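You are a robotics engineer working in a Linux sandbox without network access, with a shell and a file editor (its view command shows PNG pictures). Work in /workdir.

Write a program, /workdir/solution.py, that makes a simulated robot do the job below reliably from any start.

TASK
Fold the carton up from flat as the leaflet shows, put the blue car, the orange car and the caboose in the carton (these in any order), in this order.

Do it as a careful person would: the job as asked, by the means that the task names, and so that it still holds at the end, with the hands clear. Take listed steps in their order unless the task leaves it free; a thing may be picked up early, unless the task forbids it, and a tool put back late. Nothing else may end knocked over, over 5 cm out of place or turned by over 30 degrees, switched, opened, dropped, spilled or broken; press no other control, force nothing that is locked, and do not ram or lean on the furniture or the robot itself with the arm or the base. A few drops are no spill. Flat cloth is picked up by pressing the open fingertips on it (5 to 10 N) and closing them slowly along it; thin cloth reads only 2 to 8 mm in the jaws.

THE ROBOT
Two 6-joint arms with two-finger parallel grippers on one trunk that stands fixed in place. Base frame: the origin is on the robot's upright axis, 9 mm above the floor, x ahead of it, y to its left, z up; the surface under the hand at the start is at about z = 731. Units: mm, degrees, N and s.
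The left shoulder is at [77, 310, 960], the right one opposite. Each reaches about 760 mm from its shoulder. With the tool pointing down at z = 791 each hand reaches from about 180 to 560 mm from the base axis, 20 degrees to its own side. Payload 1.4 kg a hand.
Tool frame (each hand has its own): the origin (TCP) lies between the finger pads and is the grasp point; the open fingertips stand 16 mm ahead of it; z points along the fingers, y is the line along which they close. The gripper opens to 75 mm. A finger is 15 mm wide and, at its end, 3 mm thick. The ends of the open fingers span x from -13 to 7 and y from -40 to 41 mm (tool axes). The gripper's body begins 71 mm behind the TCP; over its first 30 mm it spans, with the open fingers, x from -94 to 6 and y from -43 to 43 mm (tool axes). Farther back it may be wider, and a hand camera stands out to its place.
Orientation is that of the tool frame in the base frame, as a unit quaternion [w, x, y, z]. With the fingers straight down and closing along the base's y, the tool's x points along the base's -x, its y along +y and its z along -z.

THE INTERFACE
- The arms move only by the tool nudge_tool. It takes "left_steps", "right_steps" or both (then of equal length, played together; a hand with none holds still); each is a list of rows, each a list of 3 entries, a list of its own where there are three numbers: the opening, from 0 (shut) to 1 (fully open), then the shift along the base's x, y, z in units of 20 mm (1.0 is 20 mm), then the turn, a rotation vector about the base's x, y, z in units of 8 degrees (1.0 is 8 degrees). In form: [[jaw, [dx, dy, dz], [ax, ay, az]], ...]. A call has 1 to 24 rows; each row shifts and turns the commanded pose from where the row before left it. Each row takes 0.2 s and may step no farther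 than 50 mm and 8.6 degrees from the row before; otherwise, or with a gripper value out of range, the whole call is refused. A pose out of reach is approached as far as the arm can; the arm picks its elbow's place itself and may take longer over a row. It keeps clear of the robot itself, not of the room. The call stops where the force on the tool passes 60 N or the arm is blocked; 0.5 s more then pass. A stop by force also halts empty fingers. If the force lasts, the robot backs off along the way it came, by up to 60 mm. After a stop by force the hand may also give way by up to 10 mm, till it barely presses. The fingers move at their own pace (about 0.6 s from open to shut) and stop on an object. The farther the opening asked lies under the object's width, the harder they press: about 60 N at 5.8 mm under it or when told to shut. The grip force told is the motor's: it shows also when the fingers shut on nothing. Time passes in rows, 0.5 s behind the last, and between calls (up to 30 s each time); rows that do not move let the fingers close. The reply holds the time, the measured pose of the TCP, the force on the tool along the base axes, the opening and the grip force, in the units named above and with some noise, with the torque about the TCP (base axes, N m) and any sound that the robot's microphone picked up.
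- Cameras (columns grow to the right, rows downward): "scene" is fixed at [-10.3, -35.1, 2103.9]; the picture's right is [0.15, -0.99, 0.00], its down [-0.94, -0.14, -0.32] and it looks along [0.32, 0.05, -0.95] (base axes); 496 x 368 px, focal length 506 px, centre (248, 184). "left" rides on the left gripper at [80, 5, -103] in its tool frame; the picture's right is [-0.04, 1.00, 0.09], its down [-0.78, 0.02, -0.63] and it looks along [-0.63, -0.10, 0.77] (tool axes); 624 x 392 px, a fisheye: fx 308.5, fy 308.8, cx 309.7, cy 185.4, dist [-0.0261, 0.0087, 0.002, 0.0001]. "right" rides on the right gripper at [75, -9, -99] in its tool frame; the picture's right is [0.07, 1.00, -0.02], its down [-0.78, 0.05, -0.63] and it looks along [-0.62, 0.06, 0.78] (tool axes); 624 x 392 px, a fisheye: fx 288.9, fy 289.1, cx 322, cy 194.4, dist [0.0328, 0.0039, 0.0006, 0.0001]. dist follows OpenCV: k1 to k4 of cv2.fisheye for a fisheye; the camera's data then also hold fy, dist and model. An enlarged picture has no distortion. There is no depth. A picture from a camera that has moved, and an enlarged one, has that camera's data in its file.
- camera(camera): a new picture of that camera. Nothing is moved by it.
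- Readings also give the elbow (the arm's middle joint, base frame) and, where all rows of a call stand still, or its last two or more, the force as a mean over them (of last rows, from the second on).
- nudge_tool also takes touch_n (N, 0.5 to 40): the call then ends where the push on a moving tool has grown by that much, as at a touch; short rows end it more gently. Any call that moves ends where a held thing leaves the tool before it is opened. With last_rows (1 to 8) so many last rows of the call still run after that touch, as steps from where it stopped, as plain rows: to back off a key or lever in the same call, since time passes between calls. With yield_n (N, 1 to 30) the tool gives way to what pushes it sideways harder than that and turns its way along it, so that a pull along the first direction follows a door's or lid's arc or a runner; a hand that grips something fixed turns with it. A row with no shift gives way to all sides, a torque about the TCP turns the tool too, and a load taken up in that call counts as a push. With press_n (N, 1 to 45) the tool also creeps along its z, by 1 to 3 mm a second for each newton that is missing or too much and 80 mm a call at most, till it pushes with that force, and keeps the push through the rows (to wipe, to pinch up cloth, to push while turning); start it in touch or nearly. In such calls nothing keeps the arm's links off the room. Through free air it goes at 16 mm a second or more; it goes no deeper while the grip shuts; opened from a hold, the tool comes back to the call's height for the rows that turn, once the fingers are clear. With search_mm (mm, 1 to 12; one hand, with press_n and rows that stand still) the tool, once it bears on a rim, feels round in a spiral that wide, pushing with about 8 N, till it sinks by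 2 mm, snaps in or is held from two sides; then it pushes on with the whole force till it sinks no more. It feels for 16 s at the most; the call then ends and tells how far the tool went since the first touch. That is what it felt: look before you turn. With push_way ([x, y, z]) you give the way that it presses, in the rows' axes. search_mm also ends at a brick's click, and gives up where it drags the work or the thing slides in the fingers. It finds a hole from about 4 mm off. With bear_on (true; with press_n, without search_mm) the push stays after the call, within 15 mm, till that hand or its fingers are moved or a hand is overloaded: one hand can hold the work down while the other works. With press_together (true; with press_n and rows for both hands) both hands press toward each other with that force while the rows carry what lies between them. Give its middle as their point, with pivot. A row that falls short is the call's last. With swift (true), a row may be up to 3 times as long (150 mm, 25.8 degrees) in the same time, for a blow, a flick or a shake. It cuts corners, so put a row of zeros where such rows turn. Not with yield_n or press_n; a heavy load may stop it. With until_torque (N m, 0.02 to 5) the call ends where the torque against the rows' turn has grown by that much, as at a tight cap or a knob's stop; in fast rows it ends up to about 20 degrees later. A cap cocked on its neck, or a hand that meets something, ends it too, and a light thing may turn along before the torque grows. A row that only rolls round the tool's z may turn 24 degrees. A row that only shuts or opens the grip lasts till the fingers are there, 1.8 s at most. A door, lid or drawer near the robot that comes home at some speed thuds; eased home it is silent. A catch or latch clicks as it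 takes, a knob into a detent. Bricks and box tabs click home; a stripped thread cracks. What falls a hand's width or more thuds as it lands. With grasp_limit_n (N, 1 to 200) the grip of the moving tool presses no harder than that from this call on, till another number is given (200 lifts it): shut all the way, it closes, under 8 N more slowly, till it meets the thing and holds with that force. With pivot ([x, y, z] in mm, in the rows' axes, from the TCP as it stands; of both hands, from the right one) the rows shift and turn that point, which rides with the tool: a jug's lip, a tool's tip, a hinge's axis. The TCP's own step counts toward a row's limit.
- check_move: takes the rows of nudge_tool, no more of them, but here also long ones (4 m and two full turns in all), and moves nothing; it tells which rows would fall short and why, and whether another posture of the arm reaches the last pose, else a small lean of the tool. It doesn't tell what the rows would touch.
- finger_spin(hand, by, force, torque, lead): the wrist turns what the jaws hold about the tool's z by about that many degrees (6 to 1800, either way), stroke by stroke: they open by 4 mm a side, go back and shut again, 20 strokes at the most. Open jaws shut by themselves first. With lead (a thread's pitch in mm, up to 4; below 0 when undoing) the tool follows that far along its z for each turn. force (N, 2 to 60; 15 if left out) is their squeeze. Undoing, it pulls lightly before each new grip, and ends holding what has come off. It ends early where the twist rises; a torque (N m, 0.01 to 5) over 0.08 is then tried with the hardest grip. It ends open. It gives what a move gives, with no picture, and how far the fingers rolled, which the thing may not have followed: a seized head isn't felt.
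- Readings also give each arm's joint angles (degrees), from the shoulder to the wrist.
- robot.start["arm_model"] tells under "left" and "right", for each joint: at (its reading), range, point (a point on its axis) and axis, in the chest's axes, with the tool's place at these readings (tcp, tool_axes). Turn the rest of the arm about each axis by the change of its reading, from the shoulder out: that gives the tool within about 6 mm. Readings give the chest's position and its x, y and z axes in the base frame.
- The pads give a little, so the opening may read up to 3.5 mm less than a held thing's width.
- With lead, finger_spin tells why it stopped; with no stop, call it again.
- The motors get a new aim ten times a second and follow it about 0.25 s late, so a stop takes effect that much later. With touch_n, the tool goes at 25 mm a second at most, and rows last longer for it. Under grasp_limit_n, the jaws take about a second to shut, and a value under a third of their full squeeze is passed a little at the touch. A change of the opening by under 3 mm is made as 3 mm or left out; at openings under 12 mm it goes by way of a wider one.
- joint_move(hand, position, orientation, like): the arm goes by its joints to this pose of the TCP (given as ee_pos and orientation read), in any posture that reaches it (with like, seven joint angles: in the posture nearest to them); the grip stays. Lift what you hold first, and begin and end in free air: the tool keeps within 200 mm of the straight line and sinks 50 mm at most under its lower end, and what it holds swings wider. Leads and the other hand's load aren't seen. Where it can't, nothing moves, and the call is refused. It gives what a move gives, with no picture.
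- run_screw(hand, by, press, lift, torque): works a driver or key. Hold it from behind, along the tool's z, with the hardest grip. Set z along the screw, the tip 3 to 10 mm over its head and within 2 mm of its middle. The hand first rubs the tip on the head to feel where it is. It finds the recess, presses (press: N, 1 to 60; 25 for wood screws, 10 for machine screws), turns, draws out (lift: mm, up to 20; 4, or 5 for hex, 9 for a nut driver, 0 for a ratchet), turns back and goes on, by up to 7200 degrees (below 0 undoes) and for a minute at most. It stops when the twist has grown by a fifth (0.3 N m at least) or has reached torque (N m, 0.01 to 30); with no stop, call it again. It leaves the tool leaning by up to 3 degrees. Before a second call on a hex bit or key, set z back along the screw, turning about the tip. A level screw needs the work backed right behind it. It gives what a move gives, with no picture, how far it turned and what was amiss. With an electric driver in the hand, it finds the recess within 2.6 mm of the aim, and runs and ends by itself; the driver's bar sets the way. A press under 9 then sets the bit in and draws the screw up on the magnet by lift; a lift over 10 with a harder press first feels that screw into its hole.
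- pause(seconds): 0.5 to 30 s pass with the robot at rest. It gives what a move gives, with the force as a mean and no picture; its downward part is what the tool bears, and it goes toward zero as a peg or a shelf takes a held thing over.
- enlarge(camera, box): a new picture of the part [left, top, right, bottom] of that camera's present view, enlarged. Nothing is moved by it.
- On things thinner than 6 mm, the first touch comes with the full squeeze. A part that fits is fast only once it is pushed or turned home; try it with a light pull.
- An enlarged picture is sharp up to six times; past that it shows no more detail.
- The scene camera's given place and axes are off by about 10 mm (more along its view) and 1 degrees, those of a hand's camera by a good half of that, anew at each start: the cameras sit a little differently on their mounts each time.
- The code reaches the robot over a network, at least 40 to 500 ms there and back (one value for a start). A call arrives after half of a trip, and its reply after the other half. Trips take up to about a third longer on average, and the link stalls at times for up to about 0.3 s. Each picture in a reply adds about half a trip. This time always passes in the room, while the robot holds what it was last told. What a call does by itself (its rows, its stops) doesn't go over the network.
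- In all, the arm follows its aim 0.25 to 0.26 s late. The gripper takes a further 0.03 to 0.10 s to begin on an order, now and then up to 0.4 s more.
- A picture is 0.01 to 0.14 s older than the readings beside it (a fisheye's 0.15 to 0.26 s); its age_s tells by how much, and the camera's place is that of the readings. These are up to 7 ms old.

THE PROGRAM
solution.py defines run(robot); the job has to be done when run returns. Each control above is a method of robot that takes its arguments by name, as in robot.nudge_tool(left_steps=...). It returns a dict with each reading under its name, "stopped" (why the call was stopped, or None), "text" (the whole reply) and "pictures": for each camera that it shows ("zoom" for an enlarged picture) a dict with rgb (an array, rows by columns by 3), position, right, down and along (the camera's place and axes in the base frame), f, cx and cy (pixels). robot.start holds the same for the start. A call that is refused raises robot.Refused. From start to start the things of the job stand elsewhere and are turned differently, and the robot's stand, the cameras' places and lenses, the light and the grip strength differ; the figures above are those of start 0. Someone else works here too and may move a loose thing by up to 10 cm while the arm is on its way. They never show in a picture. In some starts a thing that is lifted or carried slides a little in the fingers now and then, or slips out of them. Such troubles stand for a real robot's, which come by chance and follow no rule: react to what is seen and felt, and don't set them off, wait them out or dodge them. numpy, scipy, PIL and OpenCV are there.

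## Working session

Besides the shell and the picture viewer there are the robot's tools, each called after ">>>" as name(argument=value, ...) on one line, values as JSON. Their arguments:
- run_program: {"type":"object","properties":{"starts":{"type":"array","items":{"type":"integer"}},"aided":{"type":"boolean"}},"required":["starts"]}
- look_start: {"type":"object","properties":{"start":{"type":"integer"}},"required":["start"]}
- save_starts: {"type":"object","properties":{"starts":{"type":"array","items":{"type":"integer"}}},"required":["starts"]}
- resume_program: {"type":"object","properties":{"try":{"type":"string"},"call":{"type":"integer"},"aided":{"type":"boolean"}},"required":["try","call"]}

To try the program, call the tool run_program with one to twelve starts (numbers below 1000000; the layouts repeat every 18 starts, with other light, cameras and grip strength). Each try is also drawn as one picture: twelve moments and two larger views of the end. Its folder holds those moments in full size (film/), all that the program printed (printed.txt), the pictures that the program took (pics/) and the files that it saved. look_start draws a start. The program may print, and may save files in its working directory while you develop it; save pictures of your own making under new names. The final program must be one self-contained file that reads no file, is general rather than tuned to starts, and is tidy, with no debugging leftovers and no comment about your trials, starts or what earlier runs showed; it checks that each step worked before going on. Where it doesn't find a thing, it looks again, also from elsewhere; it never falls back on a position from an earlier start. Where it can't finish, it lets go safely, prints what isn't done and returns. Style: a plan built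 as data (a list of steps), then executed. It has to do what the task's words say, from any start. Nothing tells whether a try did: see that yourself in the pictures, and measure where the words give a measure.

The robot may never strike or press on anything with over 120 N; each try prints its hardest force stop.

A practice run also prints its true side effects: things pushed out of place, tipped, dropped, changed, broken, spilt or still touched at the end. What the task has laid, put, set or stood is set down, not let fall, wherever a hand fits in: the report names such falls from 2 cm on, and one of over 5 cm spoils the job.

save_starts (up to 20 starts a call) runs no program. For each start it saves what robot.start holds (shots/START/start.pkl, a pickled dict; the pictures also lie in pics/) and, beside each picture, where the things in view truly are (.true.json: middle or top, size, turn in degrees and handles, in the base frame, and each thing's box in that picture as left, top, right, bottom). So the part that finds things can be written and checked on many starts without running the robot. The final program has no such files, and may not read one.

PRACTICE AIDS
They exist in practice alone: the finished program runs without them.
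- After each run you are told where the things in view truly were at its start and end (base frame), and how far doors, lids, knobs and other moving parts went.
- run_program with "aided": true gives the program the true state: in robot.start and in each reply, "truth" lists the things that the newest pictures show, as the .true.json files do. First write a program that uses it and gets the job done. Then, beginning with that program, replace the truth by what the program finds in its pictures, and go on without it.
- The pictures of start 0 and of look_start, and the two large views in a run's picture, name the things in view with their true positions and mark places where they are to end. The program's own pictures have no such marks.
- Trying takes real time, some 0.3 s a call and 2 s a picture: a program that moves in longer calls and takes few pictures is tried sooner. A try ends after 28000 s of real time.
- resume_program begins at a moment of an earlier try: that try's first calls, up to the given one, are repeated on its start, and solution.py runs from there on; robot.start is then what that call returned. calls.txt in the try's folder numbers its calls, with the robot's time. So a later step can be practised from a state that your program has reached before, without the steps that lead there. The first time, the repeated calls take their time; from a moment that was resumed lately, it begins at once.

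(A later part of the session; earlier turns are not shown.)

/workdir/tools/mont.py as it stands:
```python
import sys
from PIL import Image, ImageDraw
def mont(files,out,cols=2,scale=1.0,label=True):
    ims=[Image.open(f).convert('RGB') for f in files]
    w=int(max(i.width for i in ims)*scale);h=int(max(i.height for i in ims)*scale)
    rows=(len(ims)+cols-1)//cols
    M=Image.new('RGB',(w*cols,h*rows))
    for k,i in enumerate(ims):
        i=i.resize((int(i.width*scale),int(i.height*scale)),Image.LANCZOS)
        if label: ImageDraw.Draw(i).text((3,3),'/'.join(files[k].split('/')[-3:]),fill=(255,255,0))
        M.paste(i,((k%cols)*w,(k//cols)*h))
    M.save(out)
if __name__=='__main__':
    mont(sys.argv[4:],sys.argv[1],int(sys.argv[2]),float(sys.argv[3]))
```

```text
truly, at the start (base frame, mm): carton middle [388.0, 150.0, 750.0], turned -76.0 degrees; blue car middle [442.0, -144.0, 773.0], turned 2.0 degrees; carton inside top [392.0, 151.0, 752.0], turned -76.0 degrees; orange car middle [443.0, -202.0, 774.0], turned -2.0 degrees; caboose middle [331.0, 422.0, 774.0], turned 52.0 degrees; carton left outer wall middle [353.0, 287.0, 750.0], turned to 0.0 degrees (shut 90.0, open 0.0); carton right front ear middle [317.0, -18.0, 750.0], turned to 0.0 degrees (shut 90.0, open 0.0); stock box kit board middle [387.0, 149.0, 744.0], turned -84.0 degrees; carton left front ear middle [245.0, 263.0, 750.0], turned to 0.0 degrees (shut 90.0, open 0.0); carton front wall middle [280.0, 122.0, 750.0], turned to 0.0 degrees (shut 90.0, open 0.0); carton left wall top middle [345.0, 320.0, 750.0], turned to 0.0 degrees (shut 90.0, open 0.0); carton right inner wall middle [440.0, -52.0, 750.0], turned to 0.0 degrees (shut 90.0, open 0.0); carton right wall top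 middle [432.0, -20.0, 750.0], turned to 0.0 degrees (shut 90.0, open 0.0); carton left inner wall middle [337.0, 352.0, 750.0], turned to 0.0 degrees (shut 90.0, open 0.0); carton right outer wall middle [423.0, 13.0, 750.0], turned to 0.0 degrees (shut 90.0, open 0.0); carton left back ear middle [460.0, 317.0, 750.0], turned to 0.0 degrees (shut 90.0, open 0.0)
truly, at the end (base frame, mm): carton middle [423.0, 42.0, 750.0], turned -93.0 degrees; blue car middle [373.0, 30.0, 776.0], turned 88.0 degrees; carton inside top [427.0, 42.0, 752.0], turned -93.0 degrees; orange car middle [422.0, 18.0, 777.0], turned 87.0 degrees; caboose middle [470.0, 65.0, 777.0], turned -95.0 degrees; carton left wall top middle [429.0, 150.0, 811.0], turned to 89.9 degrees (shut 90.0, open 0.0); carton left outer wall middle [429.0, 153.0, 781.0], turned to 89.5 degrees (shut 90.0, open 0.0); carton left inner wall middle [428.0, 146.0, 781.0], turned to 89.4 degrees (shut 90.0, open 0.0); stock box kit board middle [386.0, 148.0, 744.0], turned -84.0 degrees; carton right wall top middle [418.0, -65.0, 811.0], turned to 91.1 degrees (shut 90.0, open 0.0); carton right outer wall middle [418.0, -69.0, 781.0], turned to 89.5 degrees (shut 90.0, open 0.0); carton front wall middle [342.0, 46.0, 781.0], turned to 89.4 degrees (shut 90.0, open 0.0); carton right inner wall middle [418.0, -62.0, 781.0], turned to 88.2 degrees (shut 90.0, open 0.0); stock box leaflet middle [666.0, 230.0, 872.0], turned -83.0 degrees; carton back wall middle [505.0, 38.0, 781.0], turned to 88.8 degrees (shut 90.0, open 0.0)
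truly, parts that move: carton left outer wall turns from 90 (shut) to 0 (open) degrees: 0 at the start, 0 to 90.4 on the way, 89.5 at the end; carton right front ear turns from 90 (shut) to 0 (open) degrees: 0 at the start, -0.9 to 90 on the way, 89.7 at the end; carton left front ear turns from 90 (shut) to 0 (open) degrees: 0 at the start, -0.9 to 109.4 on the way, 89.7 at the end; carton front wall turns from 90 (shut) to 0 (open) degrees: 0 at the start, 0 to 93.4 on the way, 89.4 at the end; carton left wall top turns from 90 (shut) to 0 (open) degrees: 0 at the start, 0 to 94.4 on the way, 89.9 at the end; carton right inner wall turns from 90 (shut) to 0 (open) degrees: 0 at the start, -1.5 to 110.9 on the way, 88.2 at the end; carton right wall top turns from 90 (shut) to 0 (open) degrees: 0 at the start, 0 to 99.6 on the way, 91.1 at the end; carton left inner wall turns from 90 (shut) to 0 (open) degrees: 0 at the start, 0 to 113.9 on the way, 89.4 at the end

start 216: the program ran to its end; ended at 1179 s after 598 calls; force stops 0; side effects: none; picture: runs/116_start216/film.png
truly, at the start (base frame, mm): carton middle [407.0, 32.0, 741.0], turned -93.0 degrees; blue car middle [557.0, -308.0, 764.0], turned -135.0 degrees; carton inside top [411.0, 32.0, 743.0], turned -93.0 degrees; orange car middle [407.0, -367.0, 762.0], turned 41.0 degrees; caboose middle [376.0, 389.0, 768.0], turned -83.0 degrees; carton front wall middle [295.0, 38.0, 741.0], turned to -0.0 degrees (shut 90.0, open 0.0); carton left front ear middle [305.0, 183.0, 741.0], turned to -0.0 degrees (shut 90.0, open 0.0); stock box kit board middle [403.0, 30.0, 735.0], turned -82.0 degrees; carton left outer wall middle [415.0, 173.0, 741.0], turned to 0.0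 degrees (shut 90.0, open 0.0); carton right front ear middle [288.0, -106.0, 741.0], turned to -0.0 degrees (shut 90.0, open 0.0); carton left wall top middle [417.0, 207.0, 741.0], turned to -0.0 degrees (shut 90.0, open 0.0); carton right wall top middle [397.0, -143.0, 741.0], turned to -0.0 degrees (shut 90.0, open 0.0); carton right inner wall middle [395.0, -177.0, 741.0], turned to 0.0 degrees (shut 90.0, open 0.0); carton right outer wall middle [399.0, -109.0, 741.0], turned to 0.0 degrees (shut 90.0, open 0.0); carton left inner wall middle [419.0, 240.0, 741.0], turned to 0.0 degrees (shut 90.0, open 0.0); carton back wall middle [519.0, 25.0, 741.0], turned to -0.0 degrees (shut 90.0, open 0.0)
truly, at the end (base frame, mm): carton middle [396.0, 1.0, 741.0], turned -91.0 degrees; blue car middle [444.0, -23.0, 767.0], turned -93.0 degrees; carton inside top [400.0, 1.0, 743.0], turned -91.0 degrees; orange car middle [338.0, 22.0, 768.0], turned 86.0 degrees; caboose middle [392.0, -14.0, 771.0], turned -91.0 degrees; carton left wall top middle [399.0, 109.0, 802.0], turned to 90.8 degrees (shut 90.0, open 0.0); carton right wall top middle [394.0, -107.0, 802.0], turned to 93.7 degrees (shut 90.0, open 0.0); carton right front ear middle [349.0, -105.0, 771.0], turned to 89.7 degrees (shut 90.0, open 0.0); carton left outer wall middle [399.0, 112.0, 772.0], turned to 89.5 degrees (shut 90.0, open 0.0); carton left inner wall middle [399.0, 105.0, 772.0], turned to 88.5 degrees (shut 90.0, open 0.0); carton right outer wall middle [394.0, -110.0, 772.0], turned to 89.6 degrees (shut 90.0, open 0.0); carton right inner wall middle [394.0, -103.0, 772.0], turned to 85.7 degrees (shut 90.0, open 0.0); carton front wall middle [314.0, 3.0, 772.0], turned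 to 89.2 degrees (shut 90.0, open 0.0); stock box kit board middle [402.0, 31.0, 735.0], turned -82.0 degrees; carton back wall middle [478.0, -1.0, 772.0], turned to 89.4 degrees (shut 90.0, open 0.0)
truly, parts that move: carton front wall turns from 90 (shut) to 0 (open) degrees: -0 at the start, -0 to 92.6 on the way, 89.2 at the end; carton left front ear turns from 90 (shut) to 0 (open) degrees: -0 at the start, -6.1 to 90 on the way, 89.7 at the end; carton left outer wall turns from 90 (shut) to 0 (open) degrees: 0 at the start, 0 to 90.4 on the way, 89.5 at the end; carton right front ear turns from 90 (shut) to 0 (open) degrees: -0 at the start, -6.1 to 98.6 on the way, 89.7 at the end; carton left wall top turns from 90 (shut) to 0 (open) degrees: -0 at the start, -0 to 99.1 on the way, 90.8 at the end; carton right wall top turns from 90 (shut) to 0 (open) degrees: -0 at the start, -0 to 99.7 on the way, 93.7 at the end; carton right inner wall turns from 90 (shut) to 0 (open) degrees: 0 at the start, -1.8 to 111.7 on the way, 85.7 at the end; carton right outer wall turns from 90 (shut) to 0 (open) degrees: 0 at the start, 0 to 90.4 on the way, 89.6 at the end

start 217: the program ran to its end; ended at 1526 s after 646 calls; force stops 0; side effects: none; picture: runs/116_start217/film.png
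truly, at the start (base frame, mm): carton middle [413.0, 116.0, 757.0], turned -77.0 degrees; blue car middle [362.0, -189.0, 780.0], turned -115.0 degrees; carton inside top [417.0, 117.0, 759.0], turned -77.0 degrees; orange car middle [508.0, -278.0, 778.0], turned 120.0 degrees; caboose middle [432.0, 466.0, 783.0], turned 179.0 degrees; carton right front ear middle [337.0, -49.0, 757.0], turned to 0.0 degrees (shut 90.0, open 0.0); carton left outer wall middle [382.0, 254.0, 757.0], turned to 0.0 degrees (shut 90.0, open 0.0); carton left front ear middle [273.0, 233.0, 757.0], turned to 0.0 degrees (shut 90.0, open 0.0); carton left wall top middle [374.0, 287.0, 757.0], turned to 0.0 degrees (shut 90.0, open 0.0); carton front wall middle [303.0, 92.0, 757.0], turned to 0.0 degrees (shut 90.0, open 0.0); stock box kit board middle [409.0, 112.0, 751.0], turned -82.0 degrees; carton left inner wall middle [367.0, 320.0, 757.0], turned to 0.0 degrees (shut 90.0, open 0.0); carton left back ear middle [489.0, 282.0, 757.0], turned to 0.0 degrees (shut 90.0, open 0.0); carton right outer wall middle [444.0, -22.0, 757.0], turned to 0.0 degrees (shut 90.0, open 0.0); carton right wall top middle [451.0, -55.0, 757.0], turned to 0.0 degrees (shut 90.0, open 0.0); carton back wall middle [522.0, 141.0, 757.0], turned to 0.0 degrees (shut 90.0, open 0.0)
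truly, at the end (base frame, mm): carton middle [380.0, 73.0, 757.0], turned -89.0 degrees; blue car middle [328.0, 70.0, 783.0], turned -90.0 degrees; orange car middle [377.0, 71.0, 784.0], turned 91.0 degrees; caboose middle [426.0, 88.0, 786.0], turned 92.0 degrees; carton left wall top middle [378.0, 181.0, 818.0], turned to 93.5 degrees (shut 90.0, open 0.0); carton left outer wall middle [378.0, 184.0, 788.0], turned to 89.6 degrees (shut 90.0, open 0.0); carton left inner wall middle [378.0, 177.0, 788.0], turned to 85.8 degrees (shut 90.0, open 0.0); carton front wall middle [298.0, 71.0, 788.0], turned to 89.3 degrees (shut 90.0, open 0.0); stock box kit board middle [409.0, 112.0, 751.0], turned -82.0 degrees; carton right wall top middle [382.0, -35.0, 818.0], turned to 90.3 degrees (shut 90.0, open 0.0); carton right front ear middle [338.0, -36.0, 787.0], turned to 89.7 degrees (shut 90.0, open 0.0); carton right outer wall middle [383.0, -38.0, 788.0], turned to 89.5 degrees (shut 90.0, open 0.0); carton back wall middle [462.0, 75.0, 788.0], turned to 88.9 degrees (shut 90.0, open 0.0); carton right inner wall middle [382.0, -31.0, 788.0], turned to 89.0 degrees (shut 90.0, open 0.0)
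truly, parts that move: carton right front ear turns from 90 (shut) to 0 (open) degrees: 0 at the start, -4.6 to 90 on the way, 89.7 at the end; carton left outer wall turns from 90 (shut) to 0 (open) degrees: 0 at the start, 0 to 90.4 on the way, 89.6 at the end; carton left front ear turns from 90 (shut) to 0 (open) degrees: 0 at the start, -4.6 to 90.4 on the way, 89.7 at the end; carton left wall top turns from 90 (shut) to 0 (open) degrees: 0 at the start, -0.4 to 94.9 on the way, 93.5 at the end; carton front wall turns from 90 (shut) to 0 (open) degrees: 0 at the start, 0 to 99.1 on the way, 89.3 at the end; carton left inner wall turns from 90 (shut) to 0 (open) degrees: 0 at the start, -0.2 to 111.1 on the way, 85.8 at the end; carton left back ear turns from 90 (shut) to 0 (open) degrees: 0 at the start, -0.9 to 120 on the way, 89.7 at the end; carton right outer wall turns from 90 (shut) to 0 (open) degrees: 0 at the start, 0 to 90.4 on the way, 89.5 at the end

start 219: the program ran to its end; ended at 1343 s after 639 calls; force stops 0; side effects: none; picture: runs/116_start219/film.png
truly, at the start (base frame, mm): carton middle [477.0, 129.0, 744.0], turned -65.0 degrees; blue car middle [599.0, -104.0, 767.0], turned -152.0 degrees; carton inside top [481.0, 130.0, 746.0], turned -65.0 degrees; orange car middle [637.0, -288.0, 751.0], turned -4.0 degrees; caboose middle [452.0, 429.0, 768.0], turned 173.0 degrees; carton left front ear middle [316.0, 213.0, 744.0], turned to 0.0 degrees (shut 90.0, open 0.0); carton left wall top middle [404.0, 288.0, 744.0], turned to -0.0 degrees (shut 90.0, open 0.0); carton left outer wall middle [418.0, 257.0, 744.0], turned to 0.0 degrees (shut 90.0, open 0.0); carton left inner wall middle [390.0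, 318.0, 744.0], turned to -0.0 degrees (shut 90.0, open 0.0); carton front wall middle [376.0, 81.0, 744.0], turned to -0.0 degrees (shut 90.0, open 0.0); stock box kit board middle [472.0, 127.0, 738.0], turned -75.0 degrees; carton left back ear middle [517.0, 306.0, 744.0], turned to 0.0 degrees (shut 90.0, open 0.0); carton back wall middle [579.0, 176.0, 744.0], turned to -0.0 degrees (shut 90.0, open 0.0); carton right front ear middle [438.0, -49.0, 744.0], turned to 0.0 degrees (shut 90.0, open 0.0); carton right outer wall middle [537.0, 0.0, 744.0], turned to 0.0 degrees (shut 90.0, open 0.0); carton right wall top middle [551.0, -31.0, 744.0], turned to -0.0 degrees (shut 90.0, open 0.0)
truly, at the end (base frame, mm): carton middle [461.0, 85.0, 744.0], turned -92.0 degrees; blue car middle [456.0, 104.0, 770.0], turned -90.0 degrees; carton inside top [465.0, 85.0, 746.0], turned -92.0 degrees; orange car middle [415.0, 79.0, 763.0], turned 89.0 degrees; caboose middle [497.0, 116.0, 772.0], turned 88.0 degrees; carton left wall top middle [465.0, 192.0, 805.0], turned to 92.4 degrees (shut 90.0, open 0.0); carton left outer wall middle [465.0, 196.0, 775.0], turned to 89.6 degrees (shut 90.0, open 0.0); carton left inner wall middle [464.0, 189.0, 775.0], turned to 86.9 degrees (shut 90.0, open 0.0); carton front wall middle [379.0, 88.0, 775.0], turned to 89.4 degrees (shut 90.0, open 0.0); stock box kit board middle [473.0, 127.0, 738.0], turned -75.0 degrees; carton right wall top middle [457.0, -23.0, 805.0], turned to 90.4 degrees (shut 90.0, open 0.0); carton right outer wall middle [456.0, -26.0, 775.0], turned to 89.5 degrees (shut 90.0, open 0.0); carton right inner wall middle [457.0, -19.0, 775.0], turned to 88.9 degrees (shut 90.0, open 0.0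); carton back wall middle [542.0, 82.0, 775.0], turned to 89.2 degrees (shut 90.0, open 0.0)
truly, parts that move: carton left front ear turns from 90 (shut) to 0 (open) degrees: 0 at the start, -1 to 108.1 on the way, 89.7 at the end; carton left wall top turns from 90 (shut) to 0 (open) degrees: -0 at the start, -0 to 100 on the way, 92.4 at the end; carton left outer wall turns from 90 (shut) to 0 (open) degrees: 0 at the start, -0.1 to 90.4 on the way, 89.6 at the end; carton left inner wall turns from 90 (shut) to 0 (open) degrees: -0 at the start, -1.2 to 110.7 on the way, 86.9 at the end; carton front wall turns from 90 (shut) to 0 (open) degrees: -0 at the start, -0 to 91 on the way, 89.4 at the end; carton left back ear turns from 90 (shut) to 0 (open) degrees: 0 at the start, -1.1 to 107.4 on the way, 89.7 at the end; carton back wall turns from 90 (shut) to 0 (open) degrees: -0 at the start, -0 to 99.5 on the way, 89.2 at the end; carton right front ear turns from 90 (shut) to 0 (open) degrees: 0 at the start, -1 to 91.3 on the way, 89.7 at the end

start 220: the program ran to its end; ended at 1344 s after 702 calls; force stops 0; side effects: none; picture: runs/116_start220/film.png
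truly, at the start (base frame, mm): carton middle [268.0, 178.0, 746.0], turned -59.0 degrees; blue car middle [423.0, -67.0, 769.0], turned -108.0 degrees; carton inside top [272.0, 180.0, 747.0], turned -59.0 degrees; orange car middle [395.0, -191.0, 770.0], turned -169.0 degrees; caboose middle [208.0, 483.0, 770.0], turned -151.0 degrees; carton right front ear middle [247.0, -3.0, 746.0], turned to 0.0 degrees (shut 90.0, open 0.0); carton right outer wall middle [341.0, 56.0, 746.0], turned to 0.0 degrees (shut 90.0, open 0.0); carton left back ear middle [289.0, 359.0, 746.0], turned to 0.0 degrees (shut 90.0, open 0.0); carton right wall top middle [358.0, 27.0, 746.0], turned to 0.0 degrees (shut 90.0, open 0.0); carton back wall middle [364.0, 235.0, 746.0], turned to 0.0 degrees (shut 90.0, open 0.0); carton left outer wall middle [195.0, 299.0, 746.0], turned to 0.0 degrees (shut 90.0, open 0.0); carton right inner wall middle [375.0, -1.0, 746.0], turned to 0.0 degrees (shut 90.0, open 0.0); stock box kit board middle [266.0, 177.0, 740.0], turned -59.0 degrees; carton left wall top middle [178.0, 328.0, 746.0], turned to -0.0 degrees (shut 90.0, open 0.0); carton front wall middle [172.0, 120.0, 746.0], turned to 0.0 degrees (shut 90.0, open 0.0); carton left inner wall middle [161.0, 357.0, 746.0], turned to -0.0 degrees (shut 90.0, open 0.0)
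truly, at the end (base frame, mm): carton middle [348.0, 73.0, 746.0], turned -82.0 degrees; blue car middle [392.0, 85.0, 772.0], turned -78.0 degrees; carton inside top [352.0, 74.0, 747.0], turned -82.0 degrees; orange car middle [287.0, 83.0, 773.0], turned -85.0 degrees; caboose middle [342.0, 68.0, 773.0], turned 97.0 degrees; carton left wall top middle [334.0, 180.0, 806.0], turned to 94.1 degrees (shut 90.0, open 0.0); carton left outer wall middle [333.0, 183.0, 776.0], turned to 89.6 degrees (shut 90.0, open 0.0); carton left inner wall middle [334.0, 176.0, 776.0], turned to 85.2 degrees (shut 90.0, open 0.0); stock box kit board middle [266.0, 177.0, 740.0], turned -59.0 degrees; carton right wall top middle [363.0, -33.0, 807.0], turned to 89.8 degrees (shut 90.0, open 0.0); carton right outer wall middle [364.0, -37.0, 776.0], turned to 89.5 degrees (shut 90.0, open 0.0); carton front wall middle [267.0, 62.0, 776.0], turned to 89.1 degrees (shut 90.0, open 0.0); carton right inner wall middle [363.0, -30.0, 777.0], turned to 89.5 degrees (shut 90.0, open 0.0); stock box leaflet middle [591.0, 262.0, 868.0], turned -65.0 degrees; carton back wall middle [429.0, 84.0, 776.0], turned to 89.3 degrees (shut 90.0, open 0.0)
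truly, parts that move: carton right front ear turns from 90 (shut) to 0 (open) degrees: 0 at the start, -3.7 to 90 on the way, 89.7 at the end; carton right outer wall turns from 90 (shut) to 0 (open) degrees: 0 at the start, 0 to 90.4 on the way, 89.5 at the end; carton left back ear turns from 90 (shut) to 0 (open) degrees: 0 at the start, -5.4 to 102.5 on the way, 89.7 at the end; carton right wall top turns from 90 (shut) to 0 (open) degrees: 0 at the start, 0 to 99.8 on the way, 89.8 at the end; carton back wall turns from 90 (shut) to 0 (open) degrees: 0 at the start, 0 to 108 on the way, 89.3 at the end; carton left outer wall turns from 90 (shut) to 0 (open) degrees: 0 at the start, 0 to 90.4 on the way, 89.6 at the end; carton right inner wall turns from 90 (shut) to 0 (open) degrees: 0 at the start, 0 to 110.9 on the way, 89.5 at the end; carton left wall top turns from 90 (shut) to 0 (open) degrees: -0 at the start, -0 to 99.2 on the way, 94.1 at the end

start 222: the program ran to its end; ended at 1625 s after 752 calls; force stops 0; side effects: none; picture: runs/116_start222/film.png
truly, at the start (base frame, mm): carton middle [317.0, 74.0, 758.0], turned -93.0 degrees; blue car middle [414.0, -189.0, 781.0], turned -164.0 degrees; carton inside top [321.0, 74.0, 759.0], turned -93.0 degrees; orange car middle [340.0, -328.0, 778.0], turned 137.0 degrees; caboose middle [287.0, 415.0, 781.0], turned -91.0 degrees; carton right wall top middle [309.0, -101.0, 758.0], turned to 0.0 degrees (shut 90.0, open 0.0); carton right inner wall middle [307.0, -135.0, 758.0], turned to 0.0 degrees (shut 90.0, open 0.0); carton right outer wall middle [310.0, -67.0, 758.0], turned to 0.0 degrees (shut 90.0, open 0.0); carton left outer wall middle [323.0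, 215.0, 758.0], turned to 0.0 degrees (shut 90.0, open 0.0); stock box kit board middle [317.0, 74.0, 752.0], turned -93.0 degrees; carton left wall top middle [325.0, 249.0, 758.0], turned to 0.0 degrees (shut 90.0, open 0.0); carton right back ear middle [421.0, -76.0, 758.0], turned to 0.0 degrees (shut 90.0, open 0.0); carton left front ear middle [213.0, 223.0, 758.0], turned to 0.0 degrees (shut 90.0, open 0.0); carton front wall middle [205.0, 79.0, 758.0], turned to 0.0 degrees (shut 90.0, open 0.0); carton right front ear middle [199.0, -65.0, 758.0], turned to 0.0 degrees (shut 90.0, open 0.0); carton left inner wall middle [326.0, 282.0, 758.0], turned to 0.0 degrees (shut 90.0, open 0.0)
truly, at the end (base frame, mm): carton middle [373.0, 102.0, 758.0], turned -88.0 degrees; blue car middle [318.0, 108.0, 784.0], turned -93.0 degrees; carton inside top [377.0, 102.0, 759.0], turned -88.0 degrees; orange car middle [368.0, 106.0, 785.0], turned -88.0 degrees; caboose middle [422.0, 129.0, 784.0], turned -82.0 degrees; carton left wall top middle [369.0, 210.0, 819.0], turned to 88.7 degrees (shut 90.0, open 0.0); carton left outer wall middle [369.0, 213.0, 788.0], turned to 89.5 degrees (shut 90.0, open 0.0); carton left inner wall middle [370.0, 206.0, 789.0], turned to 90.7 degrees (shut 90.0, open 0.0); carton front wall middle [291.0, 99.0, 788.0], turned to 89.4 degrees (shut 90.0, open 0.0); carton back wall middle [455.0, 105.0, 788.0], turned to 89.2 degrees (shut 90.0, open 0.0); stock box kit board middle [317.0, 74.0, 752.0], turned -93.0 degrees; carton right wall top middle [377.0, -6.0, 819.0], turned to 90.3 degrees (shut 90.0, open 0.0); carton right outer wall middle [377.0, -9.0, 788.0], turned to 89.5 degrees (shut 90.0, open 0.0); carton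 right inner wall middle [377.0, -2.0, 789.0], turned to 89.0 degrees (shut 90.0, open 0.0)
truly, parts that move: carton right wall top turns from 90 (shut) to 0 (open) degrees: 0 at the start, 0 to 99.7 on the way, 90.3 at the end; carton right inner wall turns from 90 (shut) to 0 (open) degrees: 0 at the start, 0 to 99.6 on the way, 89 at the end; carton right outer wall turns from 90 (shut) to 0 (open) degrees: 0 at the start, 0 to 90.4 on the way, 89.5 at the end; carton left outer wall turns from 90 (shut) to 0 (open) degrees: 0 at the start, 0 to 90.3 on the way, 89.5 at the end; carton left wall top turns from 90 (shut) to 0 (open) degrees: 0 at the start, 0 to 89.8 on the way, 88.7 at the end; carton right back ear turns from 90 (shut) to 0 (open) degrees: 0 at the start, -1.1 to 101.9 on the way, 89.7 at the end; carton left front ear turns from 90 (shut) to 0 (open) degrees: 0 at the start, -5.5 to 105.4 on the way, 89.7 at the end; carton front wall turns from 90 (shut) to 0 (open) degrees: 0 at the start, 0 to 90.8 on the way, 89.4 at the end

start 223: the program ran to its end; ended at 1363 s after 654 calls; force stops 0; side effects: none; picture: runs/116_start223/film.png
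truly, at the start (base frame, mm): carton middle [374.0, 164.0, 757.0], turned -85.0 degrees; blue car middle [480.0, -115.0, 780.0], turned 42.0 degrees; carton inside top [378.0, 165.0, 759.0], turned -85.0 degrees; orange car middle [344.0, -164.0, 781.0], turned 82.0 degrees; caboose middle [494.0, 480.0, 781.0], turned -152.0 degrees; carton left outer wall middle [362.0, 305.0, 757.0], turned to 0.0 degrees (shut 90.0, open 0.0); carton left front ear middle [252.0, 299.0, 757.0], turned to 0.0 degrees (shut 90.0, open 0.0); stock box kit board middle [372.0, 167.0, 751.0], turned -89.0 degrees; carton front wall middle [262.0, 155.0, 757.0], turned to -0.0 degrees (shut 90.0, open 0.0); carton left wall top middle [360.0, 339.0, 757.0], turned to -0.0 degrees (shut 90.0, open 0.0); carton right front ear middle [275.0, 11.0, 757.0], turned to 0.0 degrees (shut 90.0, open 0.0); carton left inner wall middle [357.0, 372.0, 757.0], turned to -0.0 degrees (shut 90.0, open 0.0); carton right wall top middle [388.0, -11.0, 757.0], turned to -0.0 degrees (shut 90.0, open 0.0); carton right inner wall middle [391.0, -44.0, 757.0], turned to -0.0 degrees (shut 90.0, open 0.0); carton right outer wall middle [386.0, 23.0, 757.0], turned to 0.0 degrees (shut 90.0, open 0.0); carton left back ear middle [473.0, 317.0, 757.0], turned to 0.0 degrees (shut 90.0, open 0.0)
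truly, at the end (base frame, mm): carton middle [392.0, 61.0, 757.0], turned -92.0 degrees; blue car middle [342.0, 56.0, 783.0], turned 87.0 degrees; carton inside top [396.0, 61.0, 759.0], turned -92.0 degrees; orange car middle [390.0, 66.0, 784.0], turned 87.0 degrees; caboose middle [439.0, 81.0, 784.0], turned 88.0 degrees; carton left wall top middle [397.0, 169.0, 818.0], turned to 94.2 degrees (shut 90.0, open 0.0); carton left outer wall middle [397.0, 172.0, 788.0], turned to 89.6 degrees (shut 90.0, open 0.0); carton left inner wall middle [396.0, 165.0, 788.0], turned to 85.1 degrees (shut 90.0, open 0.0); stock box kit board middle [373.0, 168.0, 751.0], turned -89.0 degrees; carton right wall top middle [388.0, -47.0, 818.0], turned to 91.0 degrees (shut 90.0, open 0.0); carton right front ear middle [343.0, -45.0, 787.0], turned to 89.7 degrees (shut 90.0, open 0.0); carton front wall middle [310.0, 64.0, 788.0], turned to 89.6 degrees (shut 90.0, open 0.0); carton right outer wall middle [387.0, -50.0, 788.0], turned to 89.5 degrees (shut 90.0, open 0.0); carton right inner wall middle [388.0, -43.0, 788.0], turned to 88.3 degrees (shut 90.0, open 0.0); carton back wall middle [474.0, 58.0, 788.0], turned to 88.6 degrees (shut 90.0, open 0.0)
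truly, parts that move: carton left outer wall turns from 90 (shut) to 0 (open) degrees: 0 at the start, 0 to 90.4 on the way, 89.6 at the end; carton left front ear turns from 90 (shut) to 0 (open) degrees: 0 at the start, -4.9 to 109.7 on the way, 89.7 at the end; carton front wall turns from 90 (shut) to 0 (open) degrees: -0 at the start, -0 to 94 on the way, 89.6 at the end; carton left wall top turns from 90 (shut) to 0 (open) degrees: -0 at the start, -0 to 99.8 on the way, 94.2 at the end; carton right front ear turns from 90 (shut) to 0 (open) degrees: 0 at the start, -4.9 to 99.3 on the way, 89.7 at the end; carton left inner wall turns from 90 (shut) to 0 (open) degrees: -0 at the start, -2.4 to 110.9 on the way, 85.1 at the end; carton right wall top turns from 90 (shut) to 0 (open) degrees: -0 at the start, -0.8 to 98.8 on the way, 91 at the end; carton right inner wall turns from 90 (shut) to 0 (open) degrees: -0 at the start, -2.6 to 109.9 on the way, 88.3 at the end

start 225: the program ran to its end; ended at 1494 s after 694 calls; force stops 0; side effects: none; picture: runs/116_start225/film.png
truly, at the start (base frame, mm): carton middle [319.0, 146.0, 752.0], turned -91.0 degrees; blue car middle [378.0, -144.0, 775.0], turned 6.0 degrees; carton inside top [323.0, 146.0, 753.0], turned -91.0 degrees; orange car middle [302.0, -242.0, 776.0], turned 10.0 degrees; caboose middle [399.0, 519.0, 774.0], turned 168.0 degrees; carton right wall top middle [317.0, -29.0, 752.0], turned to 0.0 degrees (shut 90.0, open 0.0); carton right inner wall middle [317.0, -62.0, 752.0], turned to 0.0 degrees (shut 90.0, open 0.0); carton right outer wall middle [317.0, 5.0, 752.0], turned to 0.0 degrees (shut 90.0, open 0.0); carton left outer wall middle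 [321.0, 288.0, 752.0], turned to 0.0 degrees (shut 90.0, open 0.0); carton right front ear middle [207.0, 3.0, 752.0], turned to 0.0 degrees (shut 90.0, open 0.0); carton left wall top middle [322.0, 322.0, 752.0], turned to 0.0 degrees (shut 90.0, open 0.0); stock box kit board middle [319.0, 142.0, 746.0], turned -89.0 degrees; carton left back ear middle [432.0, 290.0, 752.0], turned to 0.0 degrees (shut 90.0, open 0.0); carton left inner wall middle [322.0, 355.0, 752.0], turned to 0.0 degrees (shut 90.0, open 0.0); carton left front ear middle [210.0, 292.0, 752.0], turned to 0.0 degrees (shut 90.0, open 0.0); carton back wall middle [431.0, 145.0, 752.0], turned to 0.0 degrees (shut 90.0, open 0.0)
truly, at the end (base frame, mm): carton middle [381.0, 49.0, 752.0], turned -93.0 degrees; blue car middle [329.0, 51.0, 778.0], turned 88.0 degrees; carton inside top [385.0, 49.0, 753.0], turned -93.0 degrees; orange car middle [378.0, 61.0, 779.0], turned 86.0 degrees; caboose middle [428.0, 61.0, 777.0], turned 88.0 degrees; carton left wall top middle [386.0, 157.0, 813.0], turned to 90.4 degrees (shut 90.0, open 0.0); carton left outer wall middle [386.0, 160.0, 782.0], turned to 89.5 degrees (shut 90.0, open 0.0); carton left inner wall middle [386.0, 153.0, 783.0], turned to 89.0 degrees (shut 90.0, open 0.0); stock box kit board middle [319.0, 142.0, 746.0], turned -89.0 degrees; carton right wall top middle [376.0, -58.0, 813.0], turned to 91.8 degrees (shut 90.0, open 0.0); carton right front ear middle [331.0, -56.0, 781.0], turned to 89.7 degrees (shut 90.0, open 0.0); carton right outer wall middle [375.0, -62.0, 782.0], turned to 89.5 degrees (shut 90.0, open 0.0); carton right inner wall middle [376.0, -55.0, 782.0], turned to 87.5 degrees (shut 90.0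, open 0.0); carton front wall middle [299.0, 53.0, 782.0], turned to 89.2 degrees (shut 90.0, open 0.0); carton back wall middle [463.0, 45.0, 782.0], turned to 89.0 degrees (shut 90.0, open 0.0); stock box leaflet middle [674.0, 136.0, 874.0], turned -78.0 degrees
truly, parts that move: carton right wall top turns from 90 (shut) to 0 (open) degrees: 0 at the start, -0.2 to 100 on the way, 91.8 at the end; carton right inner wall turns from 90 (shut) to 0 (open) degrees: 0 at the start, -2.3 to 111.4 on the way, 87.5 at the end; carton right outer wall turns from 90 (shut) to 0 (open) degrees: 0 at the start, 0 to 90.4 on the way, 89.5 at the end; carton left outer wall turns from 90 (shut) to 0 (open) degrees: 0 at the start, 0 to 90.4 on the way, 89.5 at the end; carton right front ear turns from 90 (shut) to 0 (open) degrees: 0 at the start, -1.8 to 90 on the way, 89.7 at the end; carton left wall top turns from 90 (shut) to 0 (open) degrees: 0 at the start, -0.2 to 99.4 on the way, 90.4 at the end; carton left back ear turns from 90 (shut) to 0 (open) degrees: 0 at the start, -0.9 to 113.5 on the way, 89.7 at the end; carton left inner wall turns from 90 (shut) to 0 (open) degrees: 0 at the start, -0.9 to 114 on the way, 89 at the end

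start 227: the program ran to its end; ended at 1312 s after 641 calls; force stops 0; side effects: none; picture: runs/116_start227/film.png
truly, at the start (base frame, mm): carton middle [429.0, -65.0, 742.0], turned -114.0 degrees; blue car middle [286.0, -329.0, 765.0], turned 141.0 degrees; carton inside top [433.0, -66.0, 744.0], turned -114.0 degrees; orange car middle [293.0, -425.0, 766.0], turned -13.0 degrees; caboose middle [520.0, 222.0, 768.0], turned -26.0 degrees; carton front wall middle [327.0, -18.0, 742.0], turned to 0.0 degrees (shut 90.0, open 0.0); carton right inner wall middle [343.0, -254.0, 742.0], turned to 0.0 degrees (shut 90.0, open 0.0); carton right wall top middle [357.0, -224.0, 742.0], turned to 0.0 degrees (shut 90.0, open 0.0); carton right outer wall middle [371.0, -193.0, 742.0], turned to 0.0 degrees (shut 90.0, open 0.0); carton left front ear middle [388.0, 113.0, 742.0], turned to 0.0 degrees (shut 90.0, open 0.0); carton right front ear middle [269.0, -150.0, 742.0], turned to 0.0 degrees (shut 90.0, open 0.0); carton right back ear middle [470.0, -242.0, 742.0], turned to 0.0 degrees (shut 90.0, open 0.0); orange car first wheelset middle [237.0, -412.0, 746.0], turned to 0.0 degrees (shut 0.0, open 360.0); stock box kit board middle [433.0, -65.0, 736.0], turned -122.0 degrees; carton left outer wall middle [488.0, 64.0, 742.0], turned to 0.0 degrees (shut 90.0, open 0.0); carton left wall top middle [502.0, 95.0, 742.0], turned to 0.0 degrees (shut 90.0, open 0.0)
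truly, at the end (base frame, mm): carton middle [407.0, -80.0, 742.0], turned -82.0 degrees; blue car middle [460.0, -72.0, 768.0], turned -83.0 degrees; carton inside top [411.0, -79.0, 744.0], turned -82.0 degrees; orange car middle [348.0, -65.0, 769.0], turned 102.0 degrees; caboose middle [405.0, -71.0, 771.0], turned -80.0 degrees; carton right front ear middle [379.0, -193.0, 772.0], turned to 89.7 degrees (shut 90.0, open 0.0); carton right wall top middle [423.0, -187.0, 803.0], turned to 93.7 degrees (shut 90.0, open 0.0); carton right outer wall middle [423.0, -190.0, 773.0], turned to 89.6 degrees (shut 90.0, open 0.0); carton right inner wall middle [422.0, -183.0, 773.0], turned to 85.6 degrees (shut 90.0, open 0.0); carton right back ear middle [467.0, -180.0, 772.0], turned to 89.7 degrees (shut 90.0, open 0.0); carton front wall middle [326.0, -92.0, 773.0], turned to 89.1 degrees (shut 90.0, open 0.0); carton left wall top middle [392.0, 27.0, 803.0], turned to 90.6 degrees (shut 90.0, open 0.0); stock box kit board middle [432.0, -65.0, 736.0], turned -122.0 degrees; carton back wall middle [488.0, -68.0, 773.0], turned to 89.4 degrees (shut 90.0, open 0.0); carton left outer wall middle [391.0, 30.0, 773.0], turned to 89.5 degrees (shut 90.0, open 0.0); carton left inner wall middle [392.0, 23.0, 773.0], turned to 88.7 degrees (shut 90.0, open 0.0)
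truly, parts that move: carton front wall turns from 90 (shut) to 0 (open) degrees: 0 at the start, 0 to 97.7 on the way, 89.1 at the end; carton right inner wall turns from 90 (shut) to 0 (open) degrees: 0 at the start, -0.2 to 111.9 on the way, 85.6 at the end; carton right wall top turns from 90 (shut) to 0 (open) degrees: 0 at the start, -0.2 to 99.9 on the way, 93.7 at the end; carton right outer wall turns from 90 (shut) to 0 (open) degrees: 0 at the start, 0 to 90.4 on the way, 89.6 at the end; carton left front ear turns from 90 (shut) to 0 (open) degrees: 0 at the start, -2.9 to 104.6 on the way, 89.7 at the end; carton right front ear turns from 90 (shut) to 0 (open) degrees: 0 at the start, -2.9 to 91.3 on the way, 89.7 at the end; carton right back ear turns from 90 (shut) to 0 (open) degrees: 0 at the start, -1 to 115 on the way, 89.7 at the end; orange car first wheelset turns from 0 (shut) to 360 (open) degrees: 0 at the start, -74.6 to 0.5 on the way, -74.6 at the end
```

```bash
cd /workdir; cmp solution.py tmp/clean_115.py && echo same; grep -c -E "DBG|SPLIT|pickle|truth|import (os|sys|json)" solution.py; for f in runs/11[56]_start*/printed.txt; do [ -s $f ] && { echo $f; cut -c1-130 $f; }; done; python3 tools/mont.py tmp/m.png 4 0.6 $(for d in runs/116_start*; do ls $d/film/* | tail -1; done)
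```

```text
same
1
runs/115_start201/printed.txt
While trying to put the cars in the carton: a pose was out of reach
While trying to put the cars in the carton: the hands have no room for it
While trying to put the cars in the carton: the hands have no room for it
runs/115_start207/printed.txt
While trying to roll the side walls over till their tabs click: stopped in row 18 (left hand): the force on the tool passed its li
runs/115_start208/printed.txt
While trying to roll the side walls over till their tabs click: no free way for the right hand
runs/115_start211/printed.txt
While trying to raise the side walls: stopped in row 2 (left hand): the force on the tool passed its limit at 60 N (the readings a
```

View /workdir/tmp/m.png

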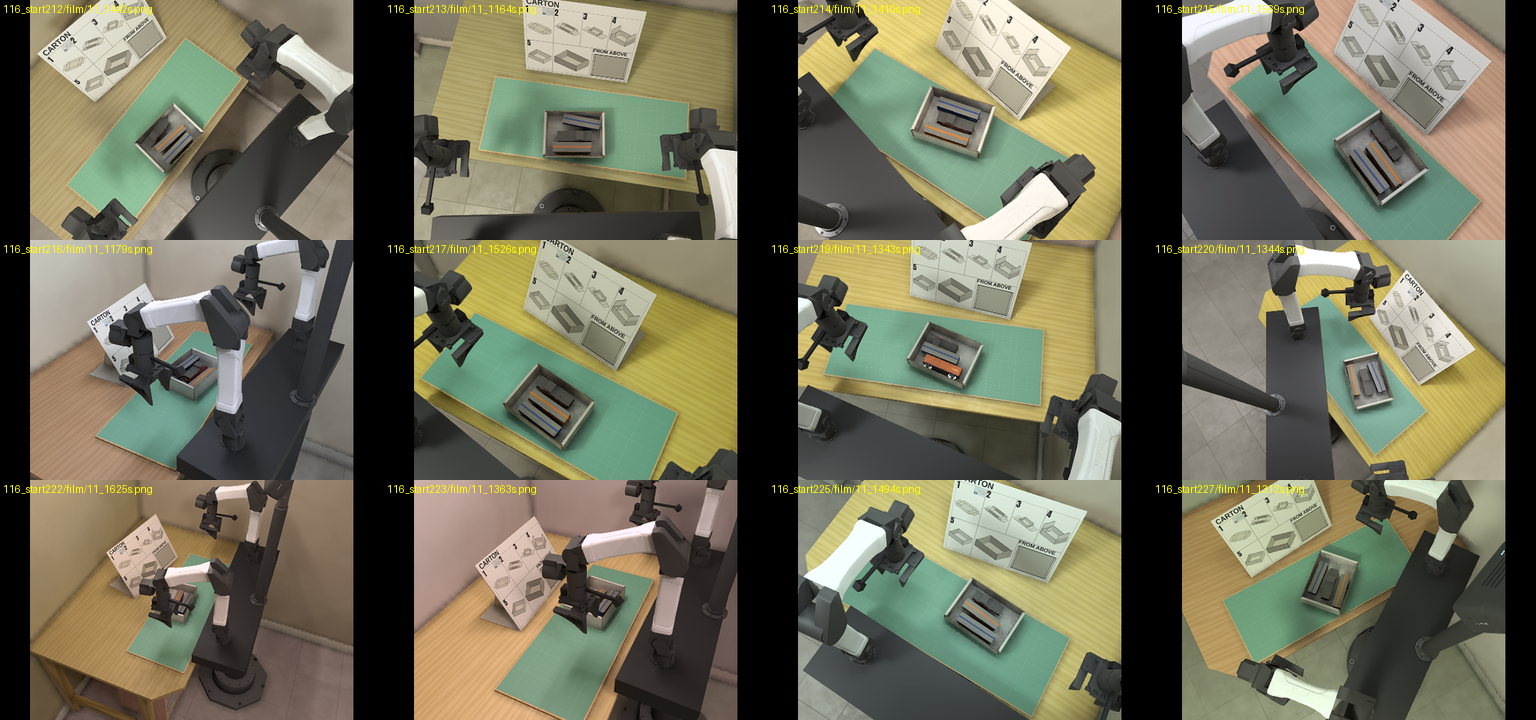

